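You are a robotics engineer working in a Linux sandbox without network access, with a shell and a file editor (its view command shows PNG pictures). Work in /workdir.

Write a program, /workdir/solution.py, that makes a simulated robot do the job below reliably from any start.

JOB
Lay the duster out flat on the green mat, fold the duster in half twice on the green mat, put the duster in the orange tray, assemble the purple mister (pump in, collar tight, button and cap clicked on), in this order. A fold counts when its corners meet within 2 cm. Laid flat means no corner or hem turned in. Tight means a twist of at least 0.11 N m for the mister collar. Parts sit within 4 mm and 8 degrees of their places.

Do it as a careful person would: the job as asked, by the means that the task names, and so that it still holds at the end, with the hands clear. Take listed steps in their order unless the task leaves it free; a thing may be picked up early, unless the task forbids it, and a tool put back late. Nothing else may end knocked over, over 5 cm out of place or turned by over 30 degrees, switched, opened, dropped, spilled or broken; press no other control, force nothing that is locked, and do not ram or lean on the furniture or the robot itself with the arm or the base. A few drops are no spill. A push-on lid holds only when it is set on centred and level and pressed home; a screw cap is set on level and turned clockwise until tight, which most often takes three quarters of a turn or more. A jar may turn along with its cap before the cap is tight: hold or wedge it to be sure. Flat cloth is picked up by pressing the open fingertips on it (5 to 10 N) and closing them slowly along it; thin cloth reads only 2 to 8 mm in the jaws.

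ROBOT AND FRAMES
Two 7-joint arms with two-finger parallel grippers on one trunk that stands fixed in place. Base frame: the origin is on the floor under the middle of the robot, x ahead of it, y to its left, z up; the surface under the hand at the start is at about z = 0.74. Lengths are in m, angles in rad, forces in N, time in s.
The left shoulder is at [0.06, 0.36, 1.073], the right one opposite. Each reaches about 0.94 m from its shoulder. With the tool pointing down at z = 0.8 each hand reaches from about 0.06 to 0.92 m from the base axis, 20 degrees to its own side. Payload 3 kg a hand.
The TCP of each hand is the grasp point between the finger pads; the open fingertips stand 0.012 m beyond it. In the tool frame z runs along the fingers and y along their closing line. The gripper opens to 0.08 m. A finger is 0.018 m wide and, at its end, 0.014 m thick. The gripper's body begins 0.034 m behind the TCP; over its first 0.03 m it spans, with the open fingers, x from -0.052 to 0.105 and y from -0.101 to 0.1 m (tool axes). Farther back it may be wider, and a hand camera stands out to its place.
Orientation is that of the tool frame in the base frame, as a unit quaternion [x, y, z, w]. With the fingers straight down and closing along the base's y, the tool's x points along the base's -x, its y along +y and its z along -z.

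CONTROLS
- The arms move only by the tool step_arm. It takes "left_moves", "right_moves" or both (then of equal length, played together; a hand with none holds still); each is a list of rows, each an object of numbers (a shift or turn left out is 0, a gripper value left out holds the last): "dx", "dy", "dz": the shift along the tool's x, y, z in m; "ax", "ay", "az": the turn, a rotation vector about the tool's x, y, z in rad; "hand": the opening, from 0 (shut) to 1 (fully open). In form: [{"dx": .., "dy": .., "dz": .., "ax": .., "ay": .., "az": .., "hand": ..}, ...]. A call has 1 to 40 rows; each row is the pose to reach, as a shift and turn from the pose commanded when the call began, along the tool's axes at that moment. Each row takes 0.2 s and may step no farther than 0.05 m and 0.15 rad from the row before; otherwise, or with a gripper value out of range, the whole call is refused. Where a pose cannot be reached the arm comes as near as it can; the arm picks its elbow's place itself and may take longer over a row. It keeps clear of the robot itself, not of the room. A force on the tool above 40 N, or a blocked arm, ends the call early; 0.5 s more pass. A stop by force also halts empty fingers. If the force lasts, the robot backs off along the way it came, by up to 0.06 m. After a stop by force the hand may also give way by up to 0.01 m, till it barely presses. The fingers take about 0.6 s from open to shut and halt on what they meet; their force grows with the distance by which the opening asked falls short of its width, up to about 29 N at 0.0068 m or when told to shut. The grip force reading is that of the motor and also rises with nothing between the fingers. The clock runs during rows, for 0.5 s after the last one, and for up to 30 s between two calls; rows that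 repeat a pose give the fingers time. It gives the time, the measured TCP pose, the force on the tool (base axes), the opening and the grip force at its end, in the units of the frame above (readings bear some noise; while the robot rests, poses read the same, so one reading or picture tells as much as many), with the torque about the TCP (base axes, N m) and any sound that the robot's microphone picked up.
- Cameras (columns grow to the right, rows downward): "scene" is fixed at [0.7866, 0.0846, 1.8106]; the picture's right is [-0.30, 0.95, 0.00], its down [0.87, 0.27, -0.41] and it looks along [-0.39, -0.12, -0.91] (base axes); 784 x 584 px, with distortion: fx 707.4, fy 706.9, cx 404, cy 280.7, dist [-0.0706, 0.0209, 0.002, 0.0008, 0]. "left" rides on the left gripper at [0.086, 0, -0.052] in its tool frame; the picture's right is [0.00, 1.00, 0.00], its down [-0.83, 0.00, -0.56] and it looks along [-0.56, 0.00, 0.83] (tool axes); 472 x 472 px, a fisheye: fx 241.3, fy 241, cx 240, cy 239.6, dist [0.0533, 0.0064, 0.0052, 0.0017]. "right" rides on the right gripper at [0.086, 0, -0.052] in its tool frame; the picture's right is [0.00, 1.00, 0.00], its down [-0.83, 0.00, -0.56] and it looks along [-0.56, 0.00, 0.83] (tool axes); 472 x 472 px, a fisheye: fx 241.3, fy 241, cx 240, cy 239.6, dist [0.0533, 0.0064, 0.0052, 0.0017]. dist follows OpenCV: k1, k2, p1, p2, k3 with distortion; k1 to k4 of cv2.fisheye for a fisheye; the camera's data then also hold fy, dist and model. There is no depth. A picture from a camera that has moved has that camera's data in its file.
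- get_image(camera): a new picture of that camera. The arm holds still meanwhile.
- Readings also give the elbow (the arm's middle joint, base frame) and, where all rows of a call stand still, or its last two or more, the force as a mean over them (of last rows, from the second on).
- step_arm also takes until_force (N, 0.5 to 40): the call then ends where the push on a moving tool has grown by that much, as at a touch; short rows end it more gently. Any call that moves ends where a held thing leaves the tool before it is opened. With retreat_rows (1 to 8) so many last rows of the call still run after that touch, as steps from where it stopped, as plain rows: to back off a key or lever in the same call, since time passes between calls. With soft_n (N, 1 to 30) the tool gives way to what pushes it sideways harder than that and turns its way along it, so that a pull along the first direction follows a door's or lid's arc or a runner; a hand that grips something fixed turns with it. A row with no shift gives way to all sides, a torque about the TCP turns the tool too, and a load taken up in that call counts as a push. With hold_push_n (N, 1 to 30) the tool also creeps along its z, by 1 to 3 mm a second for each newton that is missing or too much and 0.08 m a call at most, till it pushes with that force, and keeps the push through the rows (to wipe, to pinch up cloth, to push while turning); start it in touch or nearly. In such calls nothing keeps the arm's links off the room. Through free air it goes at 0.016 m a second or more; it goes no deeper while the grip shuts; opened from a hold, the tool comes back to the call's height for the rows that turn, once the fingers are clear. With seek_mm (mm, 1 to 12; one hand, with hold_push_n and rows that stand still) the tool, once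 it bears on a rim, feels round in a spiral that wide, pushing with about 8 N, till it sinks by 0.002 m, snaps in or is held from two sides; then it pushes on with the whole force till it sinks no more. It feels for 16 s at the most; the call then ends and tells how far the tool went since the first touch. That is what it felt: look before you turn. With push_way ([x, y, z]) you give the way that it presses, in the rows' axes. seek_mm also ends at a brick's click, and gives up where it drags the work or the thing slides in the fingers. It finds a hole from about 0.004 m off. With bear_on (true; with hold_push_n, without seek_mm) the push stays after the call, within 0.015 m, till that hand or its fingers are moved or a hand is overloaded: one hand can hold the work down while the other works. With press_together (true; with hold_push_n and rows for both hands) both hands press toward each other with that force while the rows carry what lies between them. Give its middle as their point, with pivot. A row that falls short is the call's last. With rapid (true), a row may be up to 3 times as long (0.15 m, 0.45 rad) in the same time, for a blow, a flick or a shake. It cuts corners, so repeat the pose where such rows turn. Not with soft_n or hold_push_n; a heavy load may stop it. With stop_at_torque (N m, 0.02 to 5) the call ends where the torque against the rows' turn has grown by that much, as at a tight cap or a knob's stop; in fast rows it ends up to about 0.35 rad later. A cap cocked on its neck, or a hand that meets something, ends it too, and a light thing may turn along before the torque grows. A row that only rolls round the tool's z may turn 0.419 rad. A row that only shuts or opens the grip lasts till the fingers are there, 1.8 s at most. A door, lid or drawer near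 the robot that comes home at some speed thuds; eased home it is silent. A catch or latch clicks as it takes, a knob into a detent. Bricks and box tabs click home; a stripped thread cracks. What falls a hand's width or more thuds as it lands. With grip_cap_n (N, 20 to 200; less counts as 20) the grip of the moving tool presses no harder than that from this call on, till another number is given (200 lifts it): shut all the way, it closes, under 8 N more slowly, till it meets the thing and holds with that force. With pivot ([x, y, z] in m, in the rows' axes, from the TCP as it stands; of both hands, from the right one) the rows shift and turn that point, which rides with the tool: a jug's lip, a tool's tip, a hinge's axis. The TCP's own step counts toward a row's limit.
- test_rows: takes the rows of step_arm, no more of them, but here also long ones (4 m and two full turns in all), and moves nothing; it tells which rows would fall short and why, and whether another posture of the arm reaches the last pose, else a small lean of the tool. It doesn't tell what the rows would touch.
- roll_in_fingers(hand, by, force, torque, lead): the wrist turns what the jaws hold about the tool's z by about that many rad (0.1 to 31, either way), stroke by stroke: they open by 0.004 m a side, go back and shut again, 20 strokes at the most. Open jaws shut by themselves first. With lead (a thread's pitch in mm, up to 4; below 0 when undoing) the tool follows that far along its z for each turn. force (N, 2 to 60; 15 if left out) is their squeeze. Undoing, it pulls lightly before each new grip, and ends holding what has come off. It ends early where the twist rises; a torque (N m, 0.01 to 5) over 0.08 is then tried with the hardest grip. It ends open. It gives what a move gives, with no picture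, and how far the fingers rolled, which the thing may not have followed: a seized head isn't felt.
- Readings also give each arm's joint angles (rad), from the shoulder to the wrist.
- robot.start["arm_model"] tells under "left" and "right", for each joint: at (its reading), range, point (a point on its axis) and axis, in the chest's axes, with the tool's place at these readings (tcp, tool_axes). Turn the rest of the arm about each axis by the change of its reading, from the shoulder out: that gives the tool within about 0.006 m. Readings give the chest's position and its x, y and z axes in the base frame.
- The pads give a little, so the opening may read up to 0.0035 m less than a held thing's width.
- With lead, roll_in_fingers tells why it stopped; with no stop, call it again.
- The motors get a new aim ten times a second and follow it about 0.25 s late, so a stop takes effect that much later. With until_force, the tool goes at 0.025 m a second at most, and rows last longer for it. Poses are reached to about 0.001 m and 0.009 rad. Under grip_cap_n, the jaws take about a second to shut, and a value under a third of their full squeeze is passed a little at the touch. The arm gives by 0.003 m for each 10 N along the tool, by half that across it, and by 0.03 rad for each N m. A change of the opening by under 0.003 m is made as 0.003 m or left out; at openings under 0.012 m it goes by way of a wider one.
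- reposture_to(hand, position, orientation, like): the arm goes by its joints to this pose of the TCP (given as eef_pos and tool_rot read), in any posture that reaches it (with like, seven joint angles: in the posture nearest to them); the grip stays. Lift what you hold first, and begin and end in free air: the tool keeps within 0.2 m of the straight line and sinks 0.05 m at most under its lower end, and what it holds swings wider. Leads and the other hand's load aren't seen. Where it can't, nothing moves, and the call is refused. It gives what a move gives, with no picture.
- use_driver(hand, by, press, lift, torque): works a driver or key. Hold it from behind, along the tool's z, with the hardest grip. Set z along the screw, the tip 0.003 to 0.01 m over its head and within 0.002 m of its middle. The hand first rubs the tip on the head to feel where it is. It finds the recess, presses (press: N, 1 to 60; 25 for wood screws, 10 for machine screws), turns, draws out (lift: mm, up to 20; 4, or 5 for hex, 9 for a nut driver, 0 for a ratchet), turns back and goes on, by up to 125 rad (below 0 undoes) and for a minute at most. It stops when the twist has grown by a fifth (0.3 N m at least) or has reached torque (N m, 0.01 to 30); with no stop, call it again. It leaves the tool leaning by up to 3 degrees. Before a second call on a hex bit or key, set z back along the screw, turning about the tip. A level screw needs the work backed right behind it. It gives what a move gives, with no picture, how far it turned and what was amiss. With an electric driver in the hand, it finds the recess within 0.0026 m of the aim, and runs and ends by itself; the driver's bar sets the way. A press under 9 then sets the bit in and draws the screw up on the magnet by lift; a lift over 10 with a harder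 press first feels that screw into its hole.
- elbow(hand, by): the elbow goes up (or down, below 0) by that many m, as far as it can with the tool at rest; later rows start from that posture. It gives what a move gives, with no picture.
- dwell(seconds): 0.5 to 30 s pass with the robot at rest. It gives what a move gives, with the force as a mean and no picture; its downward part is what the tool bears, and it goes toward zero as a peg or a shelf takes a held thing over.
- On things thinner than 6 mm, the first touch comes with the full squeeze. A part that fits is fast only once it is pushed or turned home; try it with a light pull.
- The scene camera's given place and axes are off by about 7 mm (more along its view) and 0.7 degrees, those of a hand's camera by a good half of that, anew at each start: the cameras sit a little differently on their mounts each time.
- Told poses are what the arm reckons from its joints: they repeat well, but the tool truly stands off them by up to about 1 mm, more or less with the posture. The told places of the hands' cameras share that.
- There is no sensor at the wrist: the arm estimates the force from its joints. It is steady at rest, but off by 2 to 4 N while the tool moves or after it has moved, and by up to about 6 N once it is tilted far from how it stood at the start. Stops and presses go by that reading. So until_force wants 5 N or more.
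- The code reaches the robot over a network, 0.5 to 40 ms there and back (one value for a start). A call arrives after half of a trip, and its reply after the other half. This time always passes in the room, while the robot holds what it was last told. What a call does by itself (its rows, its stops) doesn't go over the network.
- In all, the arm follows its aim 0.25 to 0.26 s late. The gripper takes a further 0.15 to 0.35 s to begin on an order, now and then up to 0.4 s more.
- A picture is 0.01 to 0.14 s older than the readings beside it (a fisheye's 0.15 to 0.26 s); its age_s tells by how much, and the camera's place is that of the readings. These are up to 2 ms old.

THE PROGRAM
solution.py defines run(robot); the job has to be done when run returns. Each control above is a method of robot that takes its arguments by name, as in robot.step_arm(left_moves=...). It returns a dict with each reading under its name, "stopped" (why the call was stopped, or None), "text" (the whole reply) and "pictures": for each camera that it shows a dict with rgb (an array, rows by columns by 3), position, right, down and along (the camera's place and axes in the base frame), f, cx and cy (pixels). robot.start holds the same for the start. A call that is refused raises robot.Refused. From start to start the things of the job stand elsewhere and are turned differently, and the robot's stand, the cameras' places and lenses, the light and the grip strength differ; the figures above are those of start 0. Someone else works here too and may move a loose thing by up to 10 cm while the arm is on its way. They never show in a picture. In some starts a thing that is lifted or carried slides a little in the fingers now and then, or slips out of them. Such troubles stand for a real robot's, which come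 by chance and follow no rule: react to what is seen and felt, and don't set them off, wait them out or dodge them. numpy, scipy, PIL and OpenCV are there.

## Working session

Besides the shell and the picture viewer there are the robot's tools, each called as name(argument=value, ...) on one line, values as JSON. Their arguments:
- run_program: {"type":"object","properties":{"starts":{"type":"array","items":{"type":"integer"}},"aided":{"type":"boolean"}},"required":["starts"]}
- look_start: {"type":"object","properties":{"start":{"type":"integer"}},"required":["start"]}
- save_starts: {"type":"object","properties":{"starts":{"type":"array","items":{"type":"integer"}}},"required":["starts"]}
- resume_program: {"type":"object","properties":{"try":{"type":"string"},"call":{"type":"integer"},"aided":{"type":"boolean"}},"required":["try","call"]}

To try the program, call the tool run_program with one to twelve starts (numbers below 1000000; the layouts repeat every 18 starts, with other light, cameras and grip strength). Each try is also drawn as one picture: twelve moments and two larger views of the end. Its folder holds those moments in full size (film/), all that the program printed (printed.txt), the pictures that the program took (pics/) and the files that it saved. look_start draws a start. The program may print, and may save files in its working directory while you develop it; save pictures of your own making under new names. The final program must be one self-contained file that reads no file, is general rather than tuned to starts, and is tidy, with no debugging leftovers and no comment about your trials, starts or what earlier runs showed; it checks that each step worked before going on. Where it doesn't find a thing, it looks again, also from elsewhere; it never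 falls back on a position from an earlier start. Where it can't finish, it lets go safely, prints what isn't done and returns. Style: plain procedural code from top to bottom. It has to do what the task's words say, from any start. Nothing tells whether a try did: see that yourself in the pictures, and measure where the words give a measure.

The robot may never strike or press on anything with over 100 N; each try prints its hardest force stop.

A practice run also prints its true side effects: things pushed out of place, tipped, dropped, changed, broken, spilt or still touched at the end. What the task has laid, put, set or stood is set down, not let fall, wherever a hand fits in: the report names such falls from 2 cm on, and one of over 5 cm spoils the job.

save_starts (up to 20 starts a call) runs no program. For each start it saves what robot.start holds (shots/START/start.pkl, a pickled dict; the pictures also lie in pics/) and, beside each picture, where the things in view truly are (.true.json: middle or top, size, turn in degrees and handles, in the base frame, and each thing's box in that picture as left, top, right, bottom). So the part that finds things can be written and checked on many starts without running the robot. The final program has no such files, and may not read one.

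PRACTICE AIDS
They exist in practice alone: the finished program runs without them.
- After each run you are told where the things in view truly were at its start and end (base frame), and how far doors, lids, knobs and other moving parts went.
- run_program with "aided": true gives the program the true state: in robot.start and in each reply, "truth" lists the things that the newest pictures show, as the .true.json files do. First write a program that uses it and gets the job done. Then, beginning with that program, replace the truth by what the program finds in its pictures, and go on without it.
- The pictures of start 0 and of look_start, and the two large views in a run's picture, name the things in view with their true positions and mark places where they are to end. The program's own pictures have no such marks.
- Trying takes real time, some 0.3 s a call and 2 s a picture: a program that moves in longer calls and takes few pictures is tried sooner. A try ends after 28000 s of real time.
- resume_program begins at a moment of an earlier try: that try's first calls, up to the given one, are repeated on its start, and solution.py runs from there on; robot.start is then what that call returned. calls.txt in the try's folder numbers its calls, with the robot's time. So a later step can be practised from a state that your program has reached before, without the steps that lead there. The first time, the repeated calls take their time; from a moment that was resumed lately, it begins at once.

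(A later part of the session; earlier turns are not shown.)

View /workdir/v/a.png

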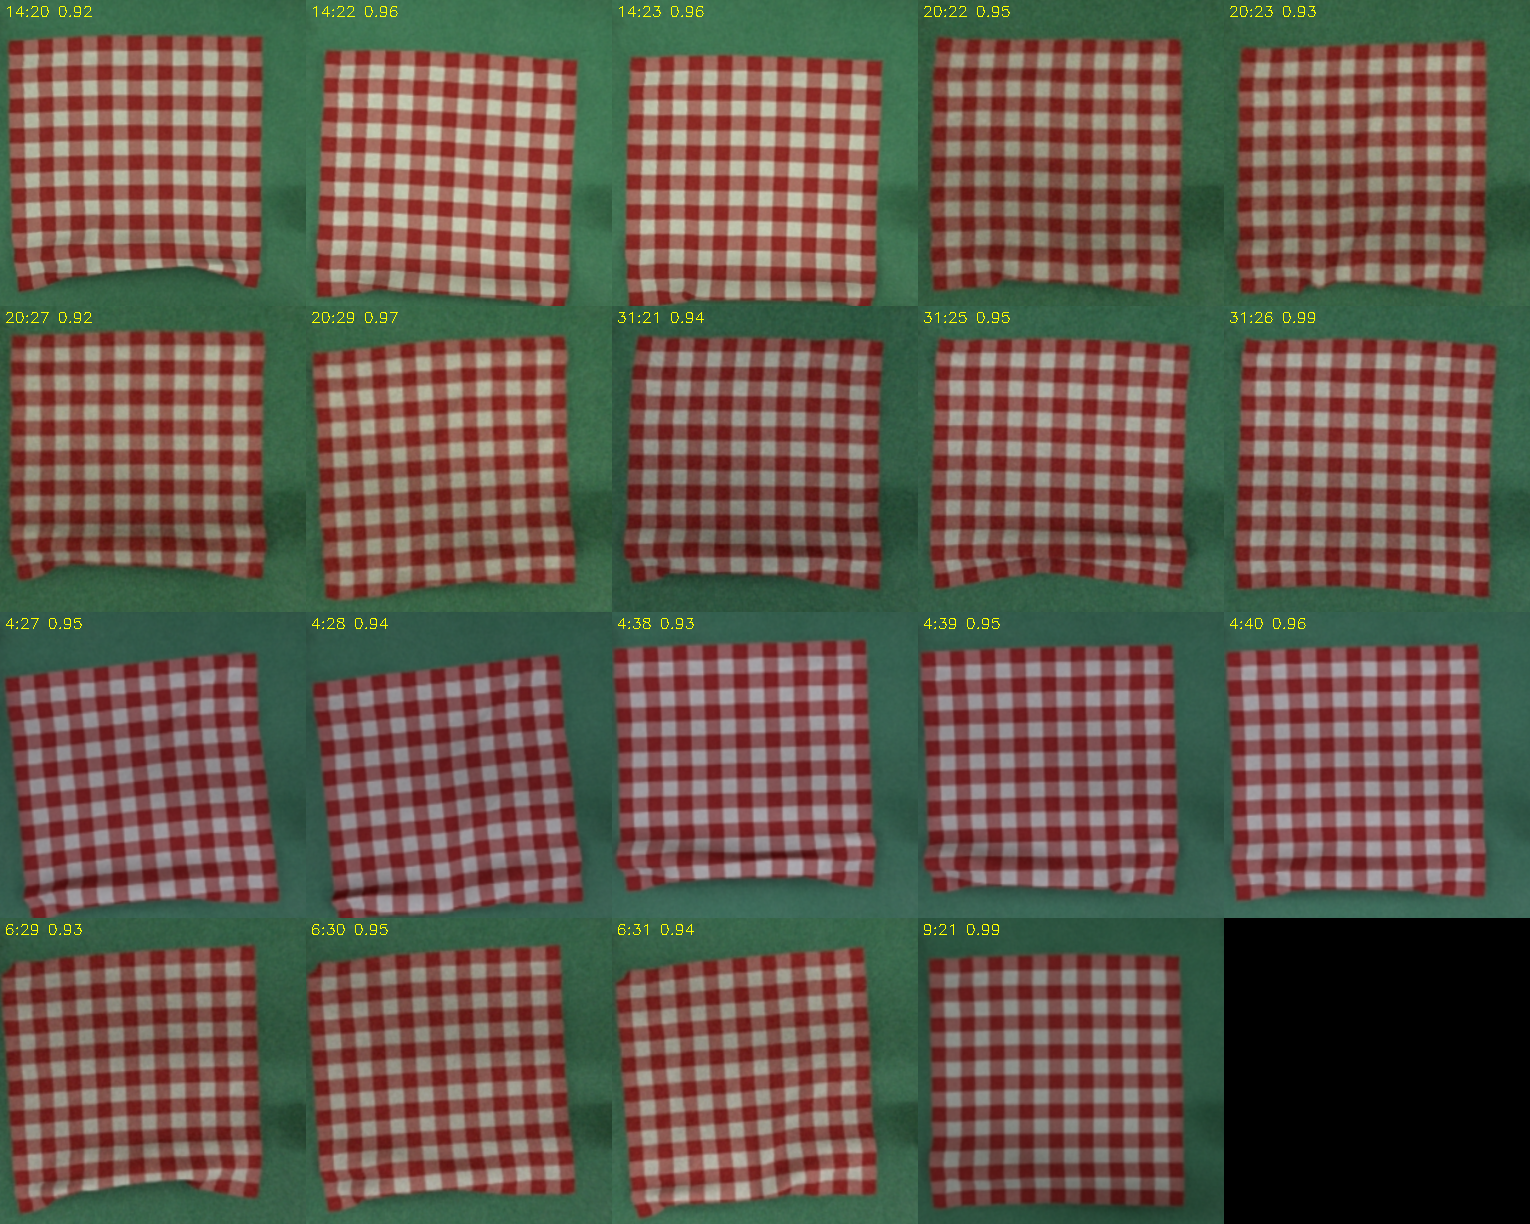

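```bash
cd /workdir && cat dev/e30.py; for d in runs/050_start*; do echo -n "$d: "; grep "^LOOK\|^HANG\|^HEM\|^TUGGED\|^MISS" $d/log.txt | awk '{if($1=="LOOK")printf "%s ",$8; else printf "%s ",substr($1,1,2)}'; echo; done; sed -n 1,60p src/70_mister_move.py; grep -n "^def " src/30_mat.py src/60_mister_see.py src/70_mister_move.py
```

```text
def run(robot):
    begin(robot); find_mat(robot.start); now['most']=2; now['top'],now['under']=(1.5,-2.3) if start_number()%36<18 else (1.36,-1.3)
    make_way_for('right')
    now['tray']=look_for_tray(); now['bottle']=look_for_bottle()
    v=lay_flat()
    if v is None: log('RESULT not flat'); return
    log('RESULT flat',now['npic'],'call',now['calls'],'t',now['time'])
    if not fold_once(v):
        log('RESULT MISS fold1'); give_up_grips(); show(look_at_duster()); return
    v=look_at_duster(); show(v,'fold1'); c=np.array(truth('duster')['own_corners'])
    d=np.linalg.norm(c[:,None]-c,axis=2)+np.eye(4)
    log('RESULT fold1',now['npic'],'call',now['calls'],(d.min(1)*1000).round(),*gaps(np.pi/4))
    if not fold_again(v):
        log('RESULT MISS fold2'); give_up_grips(); show(look_at_duster()); return
    v=look_at_duster(); show(v,'fold2')
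    log('RESULT fold2',now['npic'],'call',now['calls'],*gaps(bearing(now['tray'][0]-now['mat'][:2])+np.pi/4))
    now['peek']=1
    if not draw_into_tray(v): log('RESULT MISS carry')
    t=truth('duster tray')['top']
    p=look_from('right',view_pose('right',t,1.0,0.0,0.4,0.03)); log('RESULT tray',now['npic'],*gaps(0),truth('duster'))
runs/050_start0: 0.343 HA 0.344 HA 0.514 HE 0.482 HE 0.417 
runs/050_start14: 0.239 HA 0.748 HE 0.748 HE 0.74 HE TU 0.952 HE TU 0.936 HE TU 0.975 HE TU 0.977 0.516 0.516 
runs/050_start15: 0.267 HA 0.749 HE 0.736 HE 0.737 HE 0.769 HE TU 0.928 HE TU 0.916 HE TU 0.95 HE TU 0.944 0.504 0.506 
runs/050_start20: 0.229 HA 0.855 HE 0.856 HE 0.773 HE TU 0.935 HE TU 0.933 HE TU 0.982 HE TU 0.958 HE 0.763 HE 0.761 HE 0.779 HE TU 0.957 HE TU 0.929 HE TU 0.983 0.503 0.508 
runs/050_start25: 0.28 HA 0.771 HE 0.768 HE TU 0.838 HE HA 0.568 HE 0.638 HE 0.627 HE 0.617 HE 0.622 HE 0.617 
runs/050_start31: 0.197 HA 0.759 HE 0.758 HE 0.735 HE TU 0.926 HE TU 0.96 HE 0.732 HE 0.733 HE 0.738 HE TU 0.963 HE TU 1.0 0.509 0.51 
runs/050_start35: 0.266 HA 0.693 HE 0.716 HE HA MI 0.203 
runs/050_start4: 0.285 HA MI 0.284 HA 0.7 HE 0.7 HE 0.767 HE TU 0.835 HE TU 0.93 HE TU 0.965 HE TU 0.957 HE 0.722 HE 0.722 HE 0.786 HE TU 0.938 HE TU 0.888 HE 0.721 HE 0.719 HE 0.752 TU 0.926 TU 0.959 TU 0.965 TU 0.985 0.508 0.513 
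runs/050_start6: 0.218 HA MI 0.24 HA 0.648 HE 0.706 HE 0.705 HE 0.778 HE 0.71 HE 0.71 HE 0.767 TU 0.958 TU 0.979 TU 0.959 0.51 0.511 
runs/050_start9: 0.253 HA 0.759 HE 0.757 HE 0.724 HE TU 0.941 HE TU 0.999 0.512 0.517 

# ---------------------------------------------------------------- assembling the mister

# Each part's width, the stretch of its axis by which it is held, and how low along it the fingers may reach.
HOLD = {"pump": (0.013, -0.005, 0.007, -0.004), "collar": (0.032, -0.0085, 0.008, -0.012),
        "button": (0.016, -0.0075, 0.0075, -0.0115), "cap": (0.029, -0.016, 0.016, -0.016)}
RIM = {"pump": 0.03, "collar": 0.038, "button": 0.0125, "cap": 0.0335}         # so far over its seat a part is still free
TOLERANCE = {"pump": 0.002, "collar": 0.0008, "button": 0.0006, "cap": 0.0012}  # so far aside it still goes on
SEQUENCE = ("pump", "collar", "button", "cap")
PLAY = 0.012                    # how much wider than a part the jaws open
OVER_ALL = 0.935                # nothing on the board reaches this height


def into_hand(q, part):
    return np.r_[(part[:3] - q[:3]) @ axes(q), part[3:] @ axes(q)]


def out_of_hand(q, held):
    return np.r_[q[:3] + axes(q) @ held[:3], axes(q) @ held[3:]]


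def upright_pitch(held):
    """The hand's pitch at which what it holds stands upright."""
    return float(np.arctan2(held[3], -held[5]))


def under(ground, name, points):
    cells = np.clip(np.round((points[..., :2] - ground["origin"]) / ground["cell"]).astype(int), 0, len(ground["floor"]) - 1)
    return ground[name][cells[..., 0], cells[..., 1]]


def come_to_rest(shots, ground, kind, part):
    """Refit a part that stands or lies flat, with its posture and height taken as known."""
    ways = [np.sign(part[5]) * UP, unit(part[3:] * [1, 1, 0])]
    way = max(ways, key=lambda way: way @ part[3:])
    points = part_points(kind, np.r_[part[:3], way])
    drop = (points[:, 2] - under(ground, "floor", np.array([part[:3]]))).min()
    if kind.startswith("pump") or way @ part[3:] < np.cos(0.22) or abs(drop) > 0.0045:
        return part
    part = fit_part(shots, kind, np.r_[part[:3] - drop * UP, way], (0.004, 0.004, 0.0003, 0.01 if abs(way[2]) else 0.05), (2, 1.5))[0]
    return np.r_[part[:3], way if abs(way[2]) else unit(part[3:] * [1, 1, 0])]


def footprint(ground, kind, part):
    mask = np.zeros(ground["floor"].shape, np.uint8)
    for solid in SHAPE[kind]:
        cv2.fillConvexPoly(mask, cv2.convexHull(np.round(to_cells(ground, solid_points(solid, part))).astype(np.int32)), 1)
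    return mask > 0


def room_around(ground, parts, wanted):
    """For each cell of the space over the table, the distance to the nearest thing other than the wanted part."""
    top, known = ground["other"].copy(), ground["known"].copy()
    for kind, part in parts.items():
        own = footprint(ground, kind, part)
        top[grown(own, 3) | (grown(own, 7) & (top < 0.786))] = 0.0
        if kind != wanted:
            known[own] = np.maximum(known[own], part_points(kind, part)[:, 2].max())
    for blob in patches(top > 0.0, 40):
        if (top[blob] > 0.79).sum() < 300:
src/30_mat.py:8:def rough_mat(shots):
src/30_mat.py:23:def mat_edge_pixels(shot, mat, mount, reach):
src/30_mat.py:50:def fit_mat_and_mounts(shots, mat):
src/30_mat.py:78:def measure_table_colour(shots):
src/30_mat.py:88:def find_mat(start):
src/60_mister_see.py:19:def ramp(values, low, high):
src/60_mister_see.py:23:def likeness(shot):
src/60_mister_see.py:40:def solid_points(solid, part):
src/60_mister_see.py:46:def part_points(kind, part):
src/60_mister_see.py:50:def silhouette(shot, kind, part):
src/60_mister_see.py:71:def edges_near(shot, kind, part, reach, by_colour=True):
src/60_mister_see.py:92:def fit_part(shots, kind, guess, leeway=(0.02, 0.02, 0.005, 0.5), reaches=(6, 4, 2.5, 1.5), fine=()):
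src/60_mister_see.py:115:def table_mask(shots, places):
src/60_mister_see.py:123:def likely_spots(shots, kind, centre, z):
src/60_mister_see.py:140:def right_way_round(shots, kind, part):
src/60_mister_see.py:159:def find_part(shots, kind, centre):
src/60_mister_see.py:179:def seat(kind):
src/60_mister_see.py:183:def on_bottle(shots, kind):
src/60_mister_see.py:190:def look_for_bottle():
src/60_mister_see.py:199:def survey(centre):
src/60_mister_see.py:212:def map_surroundings(shots, centre):
src/70_mister_move.py:14:def into_hand(q, part):
src/70_mister_move.py:18:def out_of_hand(q, held):
src/70_mister_move.py:22:def upright_pitch(held):
src/70_mister_move.py:27:def under(ground, name, points):
src/70_mister_move.py:32:def come_to_rest(shots, ground, kind, part):
src/70_mister_move.py:44:def footprint(ground, kind, part):
src/70_mister_move.py:51:def room_around(ground, parts, wanted):
src/70_mister_move.py:70:def clearance(ground, room, places, body, fingers):
src/70_mister_move.py:81:def lying_pitch(held):
src/70_mister_move.py:86:def can_lay_down(held):
src/70_mister_move.py:90:def pad_contact(kind, offsets, axis, beyond=0.0):
src/70_mister_move.py:97:def ready_to_set(kind, offsets, axis, slack=0.0):
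src/70_mister_move.py:104:def held_width(kind, held):
src/70_mister_move.py:108:def jaws_for(kind, held):
src/70_mister_move.py:112:def grasp_axes(kind, part):
src/70_mister_move.py:124:def plan_grasp(ground, room, kind, part):
src/70_mister_move.py:158:def settle(hand, q):
src/70_mister_move.py:166:def make_way_for(hand):
src/70_mister_move.py:173:def safe_height(kind, q, held):
src/70_mister_move.py:179:def grips(hand, kind, held):
src/70_mister_move.py:183:def has_something(hand):
src/70_mister_move.py:187:def release(hand, kind, held):
src/70_mister_move.py:192:def hidden(ground, shot, part):
src/70_mister_move.py:198:def pick_up(shots, ground, parts, kind):
src/70_mister_move.py:234:def carry(hand, kind, held, goal):
src/70_mister_move.py:243:def holding_pose(hand, held, place, pitch, yaws):
src/70_mister_move.py:256:def open_place():
src/70_mister_move.py:261:def put_on_mat(hand, kind, held):
src/70_mister_move.py:279:def push(hand, force, rows=6):
src/70_mister_move.py:285:def look_at_held(hand, kind, held):
src/70_mister_move.py:294:def feel_home(hand, kind, q):
src/70_mister_move.py:321:def set_on(hand, kind, held):
src/70_mister_move.py:346:def press_home(kind):
src/70_mister_move.py:358:def tighten():
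src/70_mister_move.py:382:def board_middle():
src/70_mister_move.py:386:def find_parts(shots, centre, kinds):
src/70_mister_move.py:397:def try_part(shots, centre, parts, kind):
src/70_mister_move.py:417:def look_round(centre):
src/70_mister_move.py:427:def put_on(kind, shots):
src/70_mister_move.py:452:def assemble_mister():
```

```bash
cd /workdir && sed -n 60,466p src/70_mister_move.py
```

```text
        if (top[blob] > 0.79).sum() < 300:
            top[grown(blob, 3)] = top.max()
    levels = TABLE + ground["cell"] * np.arange(92)
    room = np.stack([cv2.distanceTransform((np.maximum(top, known) < level).astype(np.uint8), cv2.DIST_L2, 5) for level in levels], -1)
    level_with = room.copy()
    for cells in range(1, 8):
        room[..., cells:] = np.minimum(room[..., cells:], np.hypot(level_with[..., :-cells], cells))
    return (np.minimum(room, 8) - 0.5) * ground["cell"]


def clearance(ground, room, places, body, fingers):
    """How far the hand keeps from the things around with its TCP at these places; below zero where it would touch the floor."""
    found = np.ones(len(places))
    for points, margin in ((fingers[::5], 0.002), (body[::9], 0.006), (fingers, 0.002), (body[body[:, 2] < 0.13], 0.006)):
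        points = places[found > 0, None] + points
        cells = np.round((points - np.r_[ground["origin"], TABLE]) / ground["cell"]).astype(int)
        distance = room[tuple(np.moveaxis(np.clip(cells, 0, np.array(room.shape) - 1), -1, 0))]
        found[found > 0] = np.minimum(found[found > 0], np.where(points[..., 2] < under(ground, "floor", points) + margin, -1.0, distance).min(-1))
    return found


def lying_pitch(held):
    """The pitch, of those possible near the table, that brings the held part nearest to lying on its side."""
    return min(np.arange(-0.42, 0.81, 0.02), key=lambda pitch: abs(np.cos(upright_pitch(held) - pitch)))


def can_lay_down(held):
    return abs(held[4]) < 0.05 and abs(np.cos(upright_pitch(held) - lying_pitch(held))) < 0.45


def pad_contact(kind, offsets, axis, beyond=0.0):
    """How much of the part's axis lies between the pads, with its middle at these places in the hand."""
    stations = np.linspace(*HOLD[kind][1:3], 25)
    line = offsets[..., None, :] + stations[:, None] * axis
    return ((np.abs(line[..., 0]) < 0.0088) & (line[..., 2] > -0.006) & (line[..., 2] < TIP + beyond)).mean(-1) * np.ptp(stations)


def ready_to_set(kind, offsets, axis, slack=0.0):
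    """Whether the part can go on the bottle as it is held: well in the pads, the right way up, and with the fingers off its seat."""
    reach = min(0.0, TIP * axis[2]) - 0.0095 * abs(axis[0]) - offsets @ axis
    fit = (reach > HOLD[kind][3] - slack) & (pad_contact(kind, offsets, axis, slack - 0.001) > 0.006 - slack)
    return fit & (np.abs(offsets[..., 1]) < 0.002) & (abs(axis[1]) < 0.05) & (axis[2] < -0.6 + 40 * slack)


def held_width(kind, held):
    return np.ptp(part_points(kind, held)[:, 1]) if abs(held[4]) > 0.05 else HOLD[kind][0]


def jaws_for(kind, held):
    return held_width(kind, held) + PLAY + 2 * abs(held[1])


def grasp_axes(kind, part):
    """The tool's axes for the ways to take a part: by its sides or, where it lies, also askew or by its ends."""
    up = part[3:]
    side = unit(np.cross(up, UP)) if abs(up[2]) < 0.9999 else np.array([0.0, 1.0, 0.0])
    closings = [turned(up * turn) @ side for turn in np.arange(0.0, 2 * np.pi, np.pi / 24)]
    closings += [turned(UP * np.pi / 12 * i) @ side for i in range(24) if i % 12 and kind != "pump" and abs(up[2]) < 0.5]
    for closing in closings:
        for tilt in np.arange(-0.8, 0.81, 0.1) if abs(closing[2]) < 0.47 else ():
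            along = turned(closing * tilt) @ unit(closing * closing[2] - UP)
            yield np.c_[np.cross(closing, along), closing, along]


def plan_grasp(ground, room, kind, part):
    """The hand and the pose to take a part best: clear of all else, well in the pads and, if that can be, ready to be set on the bottle.
    In a tight spot the hand may stand off to one side, so that one finger sweeps the part to the other."""
    plain = np.array([[x, 0.0, z] for x in np.arange(-0.01, 0.011, 0.002) for z in np.arange(-0.003, 0.02, 0.0015)])
    ways, best = [], (-9.0, None, None)
    for matrix in grasp_axes(kind, part):
        axis = part[3:] @ matrix
        held = np.r_[0.0, 0.0, 0.0, axis]
        merits = ramp(pad_contact(kind, plain, axis), 0.0, 0.012) - 40 * np.linalg.norm(np.cross(plain - [0.0, 0.0, 0.004], axis), axis=1)
        merits -= 0.3 * np.arccos(-matrix[2, 2]) + abs(np.sin(2 * np.arcsin(np.clip(axis[1], -1, 1)))) - (part[5] < -0.5 and can_lay_down(held))
        merits[pad_contact(kind, plain, axis, 0.0) < 0.004] -= 1.0
        merits[pad_contact(kind, plain, axis, 0.0035) < 0.005] = -99.0
        ready = ready_to_set(kind, plain, axis) * (2.2 - 0.6 * abs(upright_pitch(held)))
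        for hand in HANDS:
            q = pose_of(hand, part[:3], matrix)
            for aside in np.linspace(-0.5, 0.5, 5) * (FULL_OPEN - jaws_for(kind, held)) if can_reach(hand, q) else ():
                cost = 0.05 * abs(q[3] - middle_yaw(hand, q)) + (hand == "left") + (0.5 + 20 * abs(aside) if aside else -ready)
                ways.append((merits - cost, hand, q, matrix, np.r_[0.0, aside, 0.0, axis]))
    for merits, hand, q, matrix, held in sorted(ways, key=lambda way: -way[0].max()):
        tried = merits + 4.0 > best[0]
        if tried.any():
            places = part[:3] - (plain[tried] + held[:3]) @ matrix.T
            widths = np.linspace(jaws_for(kind, held * [0, 0, 0, 1, 1, 1]), jaws_for(kind, held), 3 if held[1] else 1)
            fingers = np.concatenate([finger_points(np.zeros(6), width) for width in widths]) @ DOWN
            clear = clearance(ground, room, places, BODY @ matrix.T, fingers @ matrix.T)
            fitness = merits[tried] + np.interp(clear, [0.0, 0.0009, 0.005, 0.012], [-99.0, 0.6, 3.0, 4.0])
            q = np.r_[places[np.argmax(fitness)], q[3:]]
            if fitness.max() > best[0] and all(posture(hand, np.r_[q[:2], z, q[3:]]) is not None for z in (q[2], 0.95)):
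                best = (fitness.max(), hand, q)
                note = ("PLAN", kind, hand, q.round(3), "fit", round(best[0], 2), "clear", round(float(clear[np.argmax(fitness)]), 4), "held", into_hand(q, part).round(4), "ready", ready_to_set(kind, into_hand(q, part)[:3], held[3:]))  #dev
    log(*(note if best[1] else ("PLAN", kind, None)))  #dev
    return best[1:]


def settle(hand, q):
    """Correct the hand's pose till it reads as asked."""
    for _ in range(3):
        gap = tool(hand) - q
        if np.linalg.norm(gap[:3]) > 0.0005 or np.linalg.norm(gap[4:]) > 0.008:
            creep(hand, q, rest=1)


def make_way_for(hand):
    if hand == "left":
        travel({"right": pose([0.25, -0.72], 1.15, 0.0)}, 1.1)
    else:
        travel({"left": parking("left")})


def safe_height(kind, q, held):
    """The TCP's height at which the hand and what it holds are over everything."""
    points = np.concatenate([body_points(q), finger_points(q, 0.04), part_points(kind, out_of_hand(q, held))])
    return q[2] + OVER_ALL - points[:, 2].min()


def grips(hand, kind, held):
    return HOLD[kind][0] - 0.004 - 0.007 * abs(held[4]) < opening(hand) < held_width(kind, held) + 0.003


def has_something(hand):
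    return opening(hand) > 0.0015


def release(hand, kind, held):
    set_jaws({hand: max(opening(hand), held_width(kind, held) + PLAY)})
    creep(hand, shifted(tool(hand), [0, 0, 0.05]), leaned_to_reach(hand, shifted(tool(hand), [0, 0, 0.14])), step=0.04)


def hidden(ground, shot, part):
    """Whether something known stands between the camera and the part."""
    line = part[:3] + np.linspace(0.05, 1.0, 60)[:, None] * (viewpoint(shot)[0] - part[:3])
    return (under(ground, "known", line) > line[:, 2]).any()


def pick_up(shots, ground, parts, kind):
    """Take the part, with a last look from close by. Returns the hand and where the part is in it, or None for both."""
    part = parts[kind]
    name = "pump head" if kind == "pump" and part[2] > 0.8 else kind
    room = room_around(ground, parts, kind)
    for _ in range(3):
        hand, q = plan_grasp(ground, room, kind, part)
        if hand is None:
            return None, None
        held = into_hand(q, part)
        make_way_for(hand)
        set_jaws({hand: jaws_for(kind, held)})
        if travel({hand: shifted(q, [0, 0, 0.045])}, safe_height(kind, q, np.r_[0, 0, 0, 0, 0, 1]) + 0.04, step=0.045, rest=2):
            return None, None
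        shots = shots + [picture(hand)]
        seen, share = fit_part(shots[-1:], name, part, (0.003, 0.003, 0.0004, 0.03), (7, 4, 2), (2, 1.5))
        log("CLOSE", kind, "p%d" % now["npic"], ((seen - part)[:3] * 1000).round(1), round(share, 2), error_of(kind, seen), error_of(kind, part), hidden(ground, shots[-1], part))  #dev
        if hidden(ground, shots[-1], part):
            break
        if share < 0.35 or np.linalg.norm((seen - part)[:2]) > 0.006:
            return None, None
        part = right_way_round(shots, kind, np.r_[(seen[:2] + part[:2]) / 2, part[2:]])
        if part[3:] @ seen[3:] > 0:
            break
    q[:3] = part[:3] - axes(q) @ held[:3]
    if not creep(hand, shifted(q, [0, 0, 0.03]), shifted(q, [0, 0, 0.003]), until_force=8):
        settle(hand, q)
        held[[0, 2]] = into_hand(tool(hand), part)[[0, 2]]
        set_jaws({hand: 0.0}, grip_cap_n=20)
        if grips(hand, kind, held):
            check_held(hand, kind, held, "GRIPPED")  #dev
            return hand, held
    release(hand, kind, held)
    return None, None


def carry(hand, kind, held, goal):
    """Over everything to the goal. Tells whether the part is still in the hand there."""
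    here = tool(hand)
    turning = np.linalg.norm((goal - here)[4:]) > 0.3
    height = max(safe_height(kind, here, held), safe_height(kind, goal, held)) + (0.08 if turning else 0.04)
    stop = creep(hand, raised(hand, here, height), step=0.04) or travel({hand: goal}, height, step=0.04, turn=0.14, rest=1)
    return not stop and has_something(hand)


def holding_pose(hand, held, place, pitch, yaws):
    """The pose that holds the part's middle at this place, with the yaw that the arm takes most easily."""
    poses = []
    for yaw in yaws:
        q = pose([0.0, 0.0], 0.0, yaw, pitch)
        q = unwound(hand, shifted(q, place - axes(q) @ held[:3]))
        joints = [posture(hand, shifted(q, [0, 0, up])) for up in (0.0, 0.12)] if can_reach(hand, q) else [None]
        if all(one is not None for one in joints):
            low, high = np.array(now["arm_model"][hand]["range"]).T
            poses.append((min(np.minimum(joints[0] - low, high - joints[0]).min(), 0.6) - 0.05 * abs(q[3] - tool(hand)[3]), q))
    return max(poses, key=lambda one: one[0])[1] if poses else None


def open_place():
    if "stage" in now: return now["stage"]  #dev
    return at_mat(np.clip(0.55 - now["mat"][0], -0.1, 0.1), -0.07)


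def put_on_mat(hand, kind, held):
    """Set the part down in the open: upright if the hand can do that, else on its side and with its closed end to the left."""
    held = held * [1, 0, 1, 1, 1, 1]
    pitch = np.clip(upright_pitch(held), -0.42, 0.8)
    if kind == "pump" or abs(upright_pitch(held) - pitch) > 0.15:
        pitch = lying_pitch(held) if can_lay_down(held) else np.clip(np.arcsin(axes(tool(hand))[2, 0]), -0.42, 0.8)
    pitch = 0.0 if abs(held[4]) > 0.9 else pitch
    way = np.pi / 2 - bearing(axes(pose([0, 0], 0, 0, pitch)) @ held[3:])
    for turns in ([0.0], [-0.6, 0.6], [-1.2, 1.2], [-2.0, 2.0, np.pi]):
        q = holding_pose(hand, held, np.r_[open_place(), 0.81], pitch, way + np.array(turns))
        if q is not None:
            carry(hand, kind, held, q)
            break
    q = tool(hand)
    creep(hand, shifted(q, [0, 0, MAT_TOP - 0.001 - part_points(kind, out_of_hand(q, held))[:, 2].min()]), until_force=5)
    release(hand, kind, held)


def push(hand, force, rows=6):
    """Press straight down where the hand is. Tells whether something snapped."""
    order("step_arm", **{hand + "_moves": [{}] * rows}, hold_push_n=force, push_way=(-UP @ axes(tool(hand))).tolist())
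    return "snap" in now["text"]


def look_at_held(hand, kind, held):
    """A picture, and where it shows the upright part to be."""
    shot, felt = picture(hand), out_of_hand(tool(hand), held)
    part, share = fit_part([shot], kind, felt, (0.0012, 0.0012, 0.005, 0.08 if kind == "pump" else 0.02), (10, 6, 3), (2, 1.5))
    log("HELD", kind, "p%d" % now["npic"], ((into_hand(tool(hand), part) - held) * [1000, 1000, 1000, 57, 57, 57]).round(1), round(share, 2), "err felt", in_tool(hand, kind, felt), "seen", in_tool(hand, kind, part), opening(hand))  #dev
    keep_note(kind=kind, hand=hand, held=held, bottle=now["bottle"])  #dev
    return shot, part


def feel_home(hand, kind, q):
    """Lower the part. Where it stops short of its seat, lift it a little and try the likeliest spot that is left."""
    line = np.arange(-0.007, 0.007, 0.0001)
    spots = np.stack(np.meshgrid(line, line, indexing="ij"), -1)
    spread = 0.002 + 0.0015 * np.linalg.norm(q[4:])
    chance = (1 + (spots @ heading(q[3]) / spread) ** 2 + (spots @ heading(q[3] + np.pi / 2) / 0.0008) ** 2) ** -2.5
    height = RIM[kind]
    for _ in range(32 if kind == "button" else 12):
        best = np.argmax(ndimage.gaussian_filter(chance, TOLERANCE[kind] / 0.0002))
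        aim = shifted(q, spots.reshape(-1, 2)[best])
        settle(hand, shifted(aim, [0, 0, height]))
        creep(hand, shifted(aim, [0, 0, -0.005]), step=0.003, until_force=5)
        snapped = "snap" in now["text"]
        log("PECK", kind, ((aim - q)[:2] * 1000).round(1), ((tool(hand) - q)[:3] * 1000).round(1), snapped)  #dev
        if not snapped and kind != "pump" and tool(hand)[2] < q[2] + {"collar": 0.014, "button": 0.005, "cap": 0.0055}[kind]:
            snapped = push(hand, 8 if kind == "collar" else 15)
            log("PUSHED", kind, ((tool(hand) - q)[:3] * 1000).round(1), now[hand + "_force"], snapped)  #dev
        if snapped or (kind in ("pump", "collar") and tool(hand)[2] < q[2] + 0.004):
            return True
        if not has_something(hand) or (kind == "cap" and tool(hand)[2] > q[2] + 0.025):
            break
        chance *= 1 - 0.85 * np.exp(-(np.linalg.norm(spots - (tool(hand) - q)[:2], axis=-1) / TOLERANCE[kind]) ** 4)
        height = min(RIM[kind], tool(hand)[2] - q[2] + 0.003)
        creep(hand, np.r_[tool(hand)[:2], q[2] + height, q[3:]])
    return False


def set_on(hand, kind, held):
    """Bring the part over the bottle, aim by the hand's camera, and lower it to its seat.
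    Returns whether it got there, and how it is held."""
    above = 0.135 if kind == "pump" else RIM[kind] + 0.04
    yaws = np.arange(0.0, 2 * np.pi, np.pi / 8)
    for _ in range(3):
        q = holding_pose(hand, held, seat(kind)[:3], upright_pitch(held), yaws)
        if q is None or not carry(hand, kind, held, shifted(q, [0, 0, above])):
            return False, held
        first, part = look_at_held(hand, kind, held)
        seen = into_hand(tool(hand), part)
        if np.linalg.norm((seen - held)[[0, 2]]) < 0.004 and abs(upright_pitch(seen) - upright_pitch(held)) < 0.035:
            break
        held, yaws = np.r_[seen[0], 0.0, seen[2], unit(seen[3:] * [1, 0, 1])], [q[3]]
    creep(hand, shifted(q, [0, 0, RIM[kind]]), rest=1, until_force=6)
    if not has_something(hand) or tool(hand)[2] > q[2] + RIM[kind] + 0.012:
        return False, held
    second, part = look_at_held(hand, kind, held)
    name, z = ("bottle", BOTTLE_TOP) if kind in ("pump", "collar") else ("collar on", COLLAR_TIGHT)
    target, share = fit_part([first, second], name, np.r_[now["bottle"][:2], z, UP], (0.0015, 0.0015, 0.0006, 0.003), (8, 4, 2), (2, 1.5))
    log("AIM", kind, q.round(3), ((target - now["bottle"])[:2] * 1000).round(1), round(share, 2), error_of(name, target), "survey", error_of("bottle", now["bottle"]))  #dev
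    slid = part[2] - out_of_hand(tool(hand), held)[2]
    return feel_home(hand, kind, np.r_[(tool(hand)[:3] + target[:3] - part[:3])[:2], q[2] - slid * (abs(slid) > 0.003), q[3:]]), held


def press_home(kind):
    """Shut fingertips press the button or the cap down. Tells whether it snapped on."""
    top = seat(kind)[2] + SHAPE[kind][0][-1][1] + TIP
    q = holding_pose("right", np.zeros(6), np.r_[now["bottle"][:2], top], 0.0, [0.0, 0.8, 1.6])
    if travel({"right": shifted(q, [0, 0, 0.02])}, 1.0, {"right": 0.0}, rest=3):
        return False
    creep("right", shifted(q, [0, 0, -0.002]), step=0.003, until_force=6)
    snapped = "snap" in now["text"] or push("right", 18)
    lift(["right"])
    return snapped


def tighten():
    """Screw the collar down. The hand presses the bottle into its socket, which then holds it against more than the twist that is asked for."""
    q = unwound("right", pose(now["bottle"][:2], 0.883, 0.0))
    q[3] = middle_yaw("right", q) + 2.3
    twists = []
    for stroke in range(6):
        q[2] = max(0.8775, 0.883 - 0.0022 * stroke)
        if move("right", q, rest=1) if stroke else travel({"right": q}, 0.98, {"right": 0.05}, step=0.04, rest=1):
            return False
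        settle("right", q)
        set_jaws({"right": 0.0}, grip_cap_n=200)
        readings = []
        for _ in range(6):
            order("step_arm", right_moves=[{"az": 0.26 * (i + 1)} for i in range(3)], hold_push_n=8 if stroke < 2 else 24, bear_on=True)
            readings.append(now["right_torque"][2])
        twists.append(np.mean(readings))
        log("STROKE", stroke, np.round(readings, 2), round(twists[-1], 3), tool("right")[:3].round(4))  #dev
        set_jaws({"right": 0.05})
        if stroke >= 3 and twists[-1] - np.mean(twists[:2]) > 0.13:
            break
    lift(["right"], 0.11)
    return twists[-1] - np.mean(twists[:2]) > 0.13


def board_middle():
    return now["bottle"][:2] + [-0.04, -0.075]


def find_parts(shots, centre, kinds):
    """Where these parts are, as far as they are to be seen."""
    parts = {}
    for kind in kinds:
        for name in ("pump head", "pump") if kind == "pump" else (kind,):
            part = None if kind in parts else find_part(shots, name, centre)
            if part is not None and np.linalg.norm((part - now["bottle"])[:2]) > 0.03:
                parts[kind] = part
    return parts


def try_part(shots, centre, parts, kind):
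    """One try at putting the part on. Returns where to look next, and whether the part was felt to go home."""
    ground = map_surroundings(shots, centre)
    parts = {name: come_to_rest(shots, ground, name, part) for name, part in parts.items()}
    parts.update({name: seat(name) for name in SEAT if SEQUENCE.index(name) < SEQUENCE.index(kind)})
    hand, held = pick_up(shots, ground, parts, kind)
    if hand is None:
        return centre, False
    home, held = set_on(hand, kind, held) if ready_to_set(kind, held[:3], held[3:], 0.002) else (False, held)
    if home:
        release(hand, kind, held)
        return board_middle(), True
    if has_something(hand):
        put_on_mat(hand, kind, held)
        return open_place(), False
    lost = tool(hand)[:2]
    release(hand, kind, held)
    return lost, False


def look_round(centre):
    """A survey. Near the bottle, it also tells anew where that stands."""
    make_way_for("right")
    shots = survey(centre)
    bottle = find_part(shots, "bottle", centre) if np.linalg.norm(centre - now["bottle"][:2]) < 0.15 else None
    if bottle is not None:
        now["bottle"] = np.r_[bottle[:2], BOTTLE_TOP, UP]
    return shots


def put_on(kind, shots):
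    """Find the part and put it on the bottle, beginning with these pictures of the board. Returns pictures that show it there, or None."""
    centre, home, elsewhere = board_middle(), False, []
    for _ in range(12):
        seated = np.linalg.norm(centre - board_middle()) < 0.02 and on_bottle(shots, kind) is not None
        if seated and (home or kind in ("pump", "collar")):
            return shots
        parts = {} if seated else find_parts(shots, centre, SEQUENCE[SEQUENCE.index(kind):])
        if kind == "pump" and kind in parts and "holder" not in now:
            now["holder"] = (parts[kind][:3] - 0.036 * parts[kind][3:] - now["bottle"][:3])[:2]
        if seated:
            home = press_home(kind)
        elif kind not in parts and home:
            return shots
        elif kind not in parts:
            elsewhere = elsewhere or [board_middle(), open_place(), board_middle() + [0.2, 0.0], board_middle() + [0.05, -0.2], at_mat(0.0, 0.12)]
            centre = elsewhere.pop(0)
        elif np.linalg.norm(parts[kind][:2] - centre) > 0.16:
            centre = parts[kind][:2]
        else:
            (centre, home), elsewhere = try_part(shots, centre, parts, kind), []
        shots = look_round(centre)
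    return None


def assemble_mister():
    """Returns what isn't done, or None."""
    shots = look_round(board_middle())
    for kind in SEQUENCE:
        shots = put_on(kind, shots)
        if shots is None:
            return "the mister's " + kind + " is not on"
        for tries_left in (1, 0) if kind == "collar" else ():
            twisted, shots = tighten(), look_round(board_middle())
            collar = on_bottle(shots, kind)
            if twisted and collar is not None and collar[2] < COLLAR_TIGHT + 0.004:
                break
            if not tries_left:
                return "the mister's collar is not tight"
    return None
```

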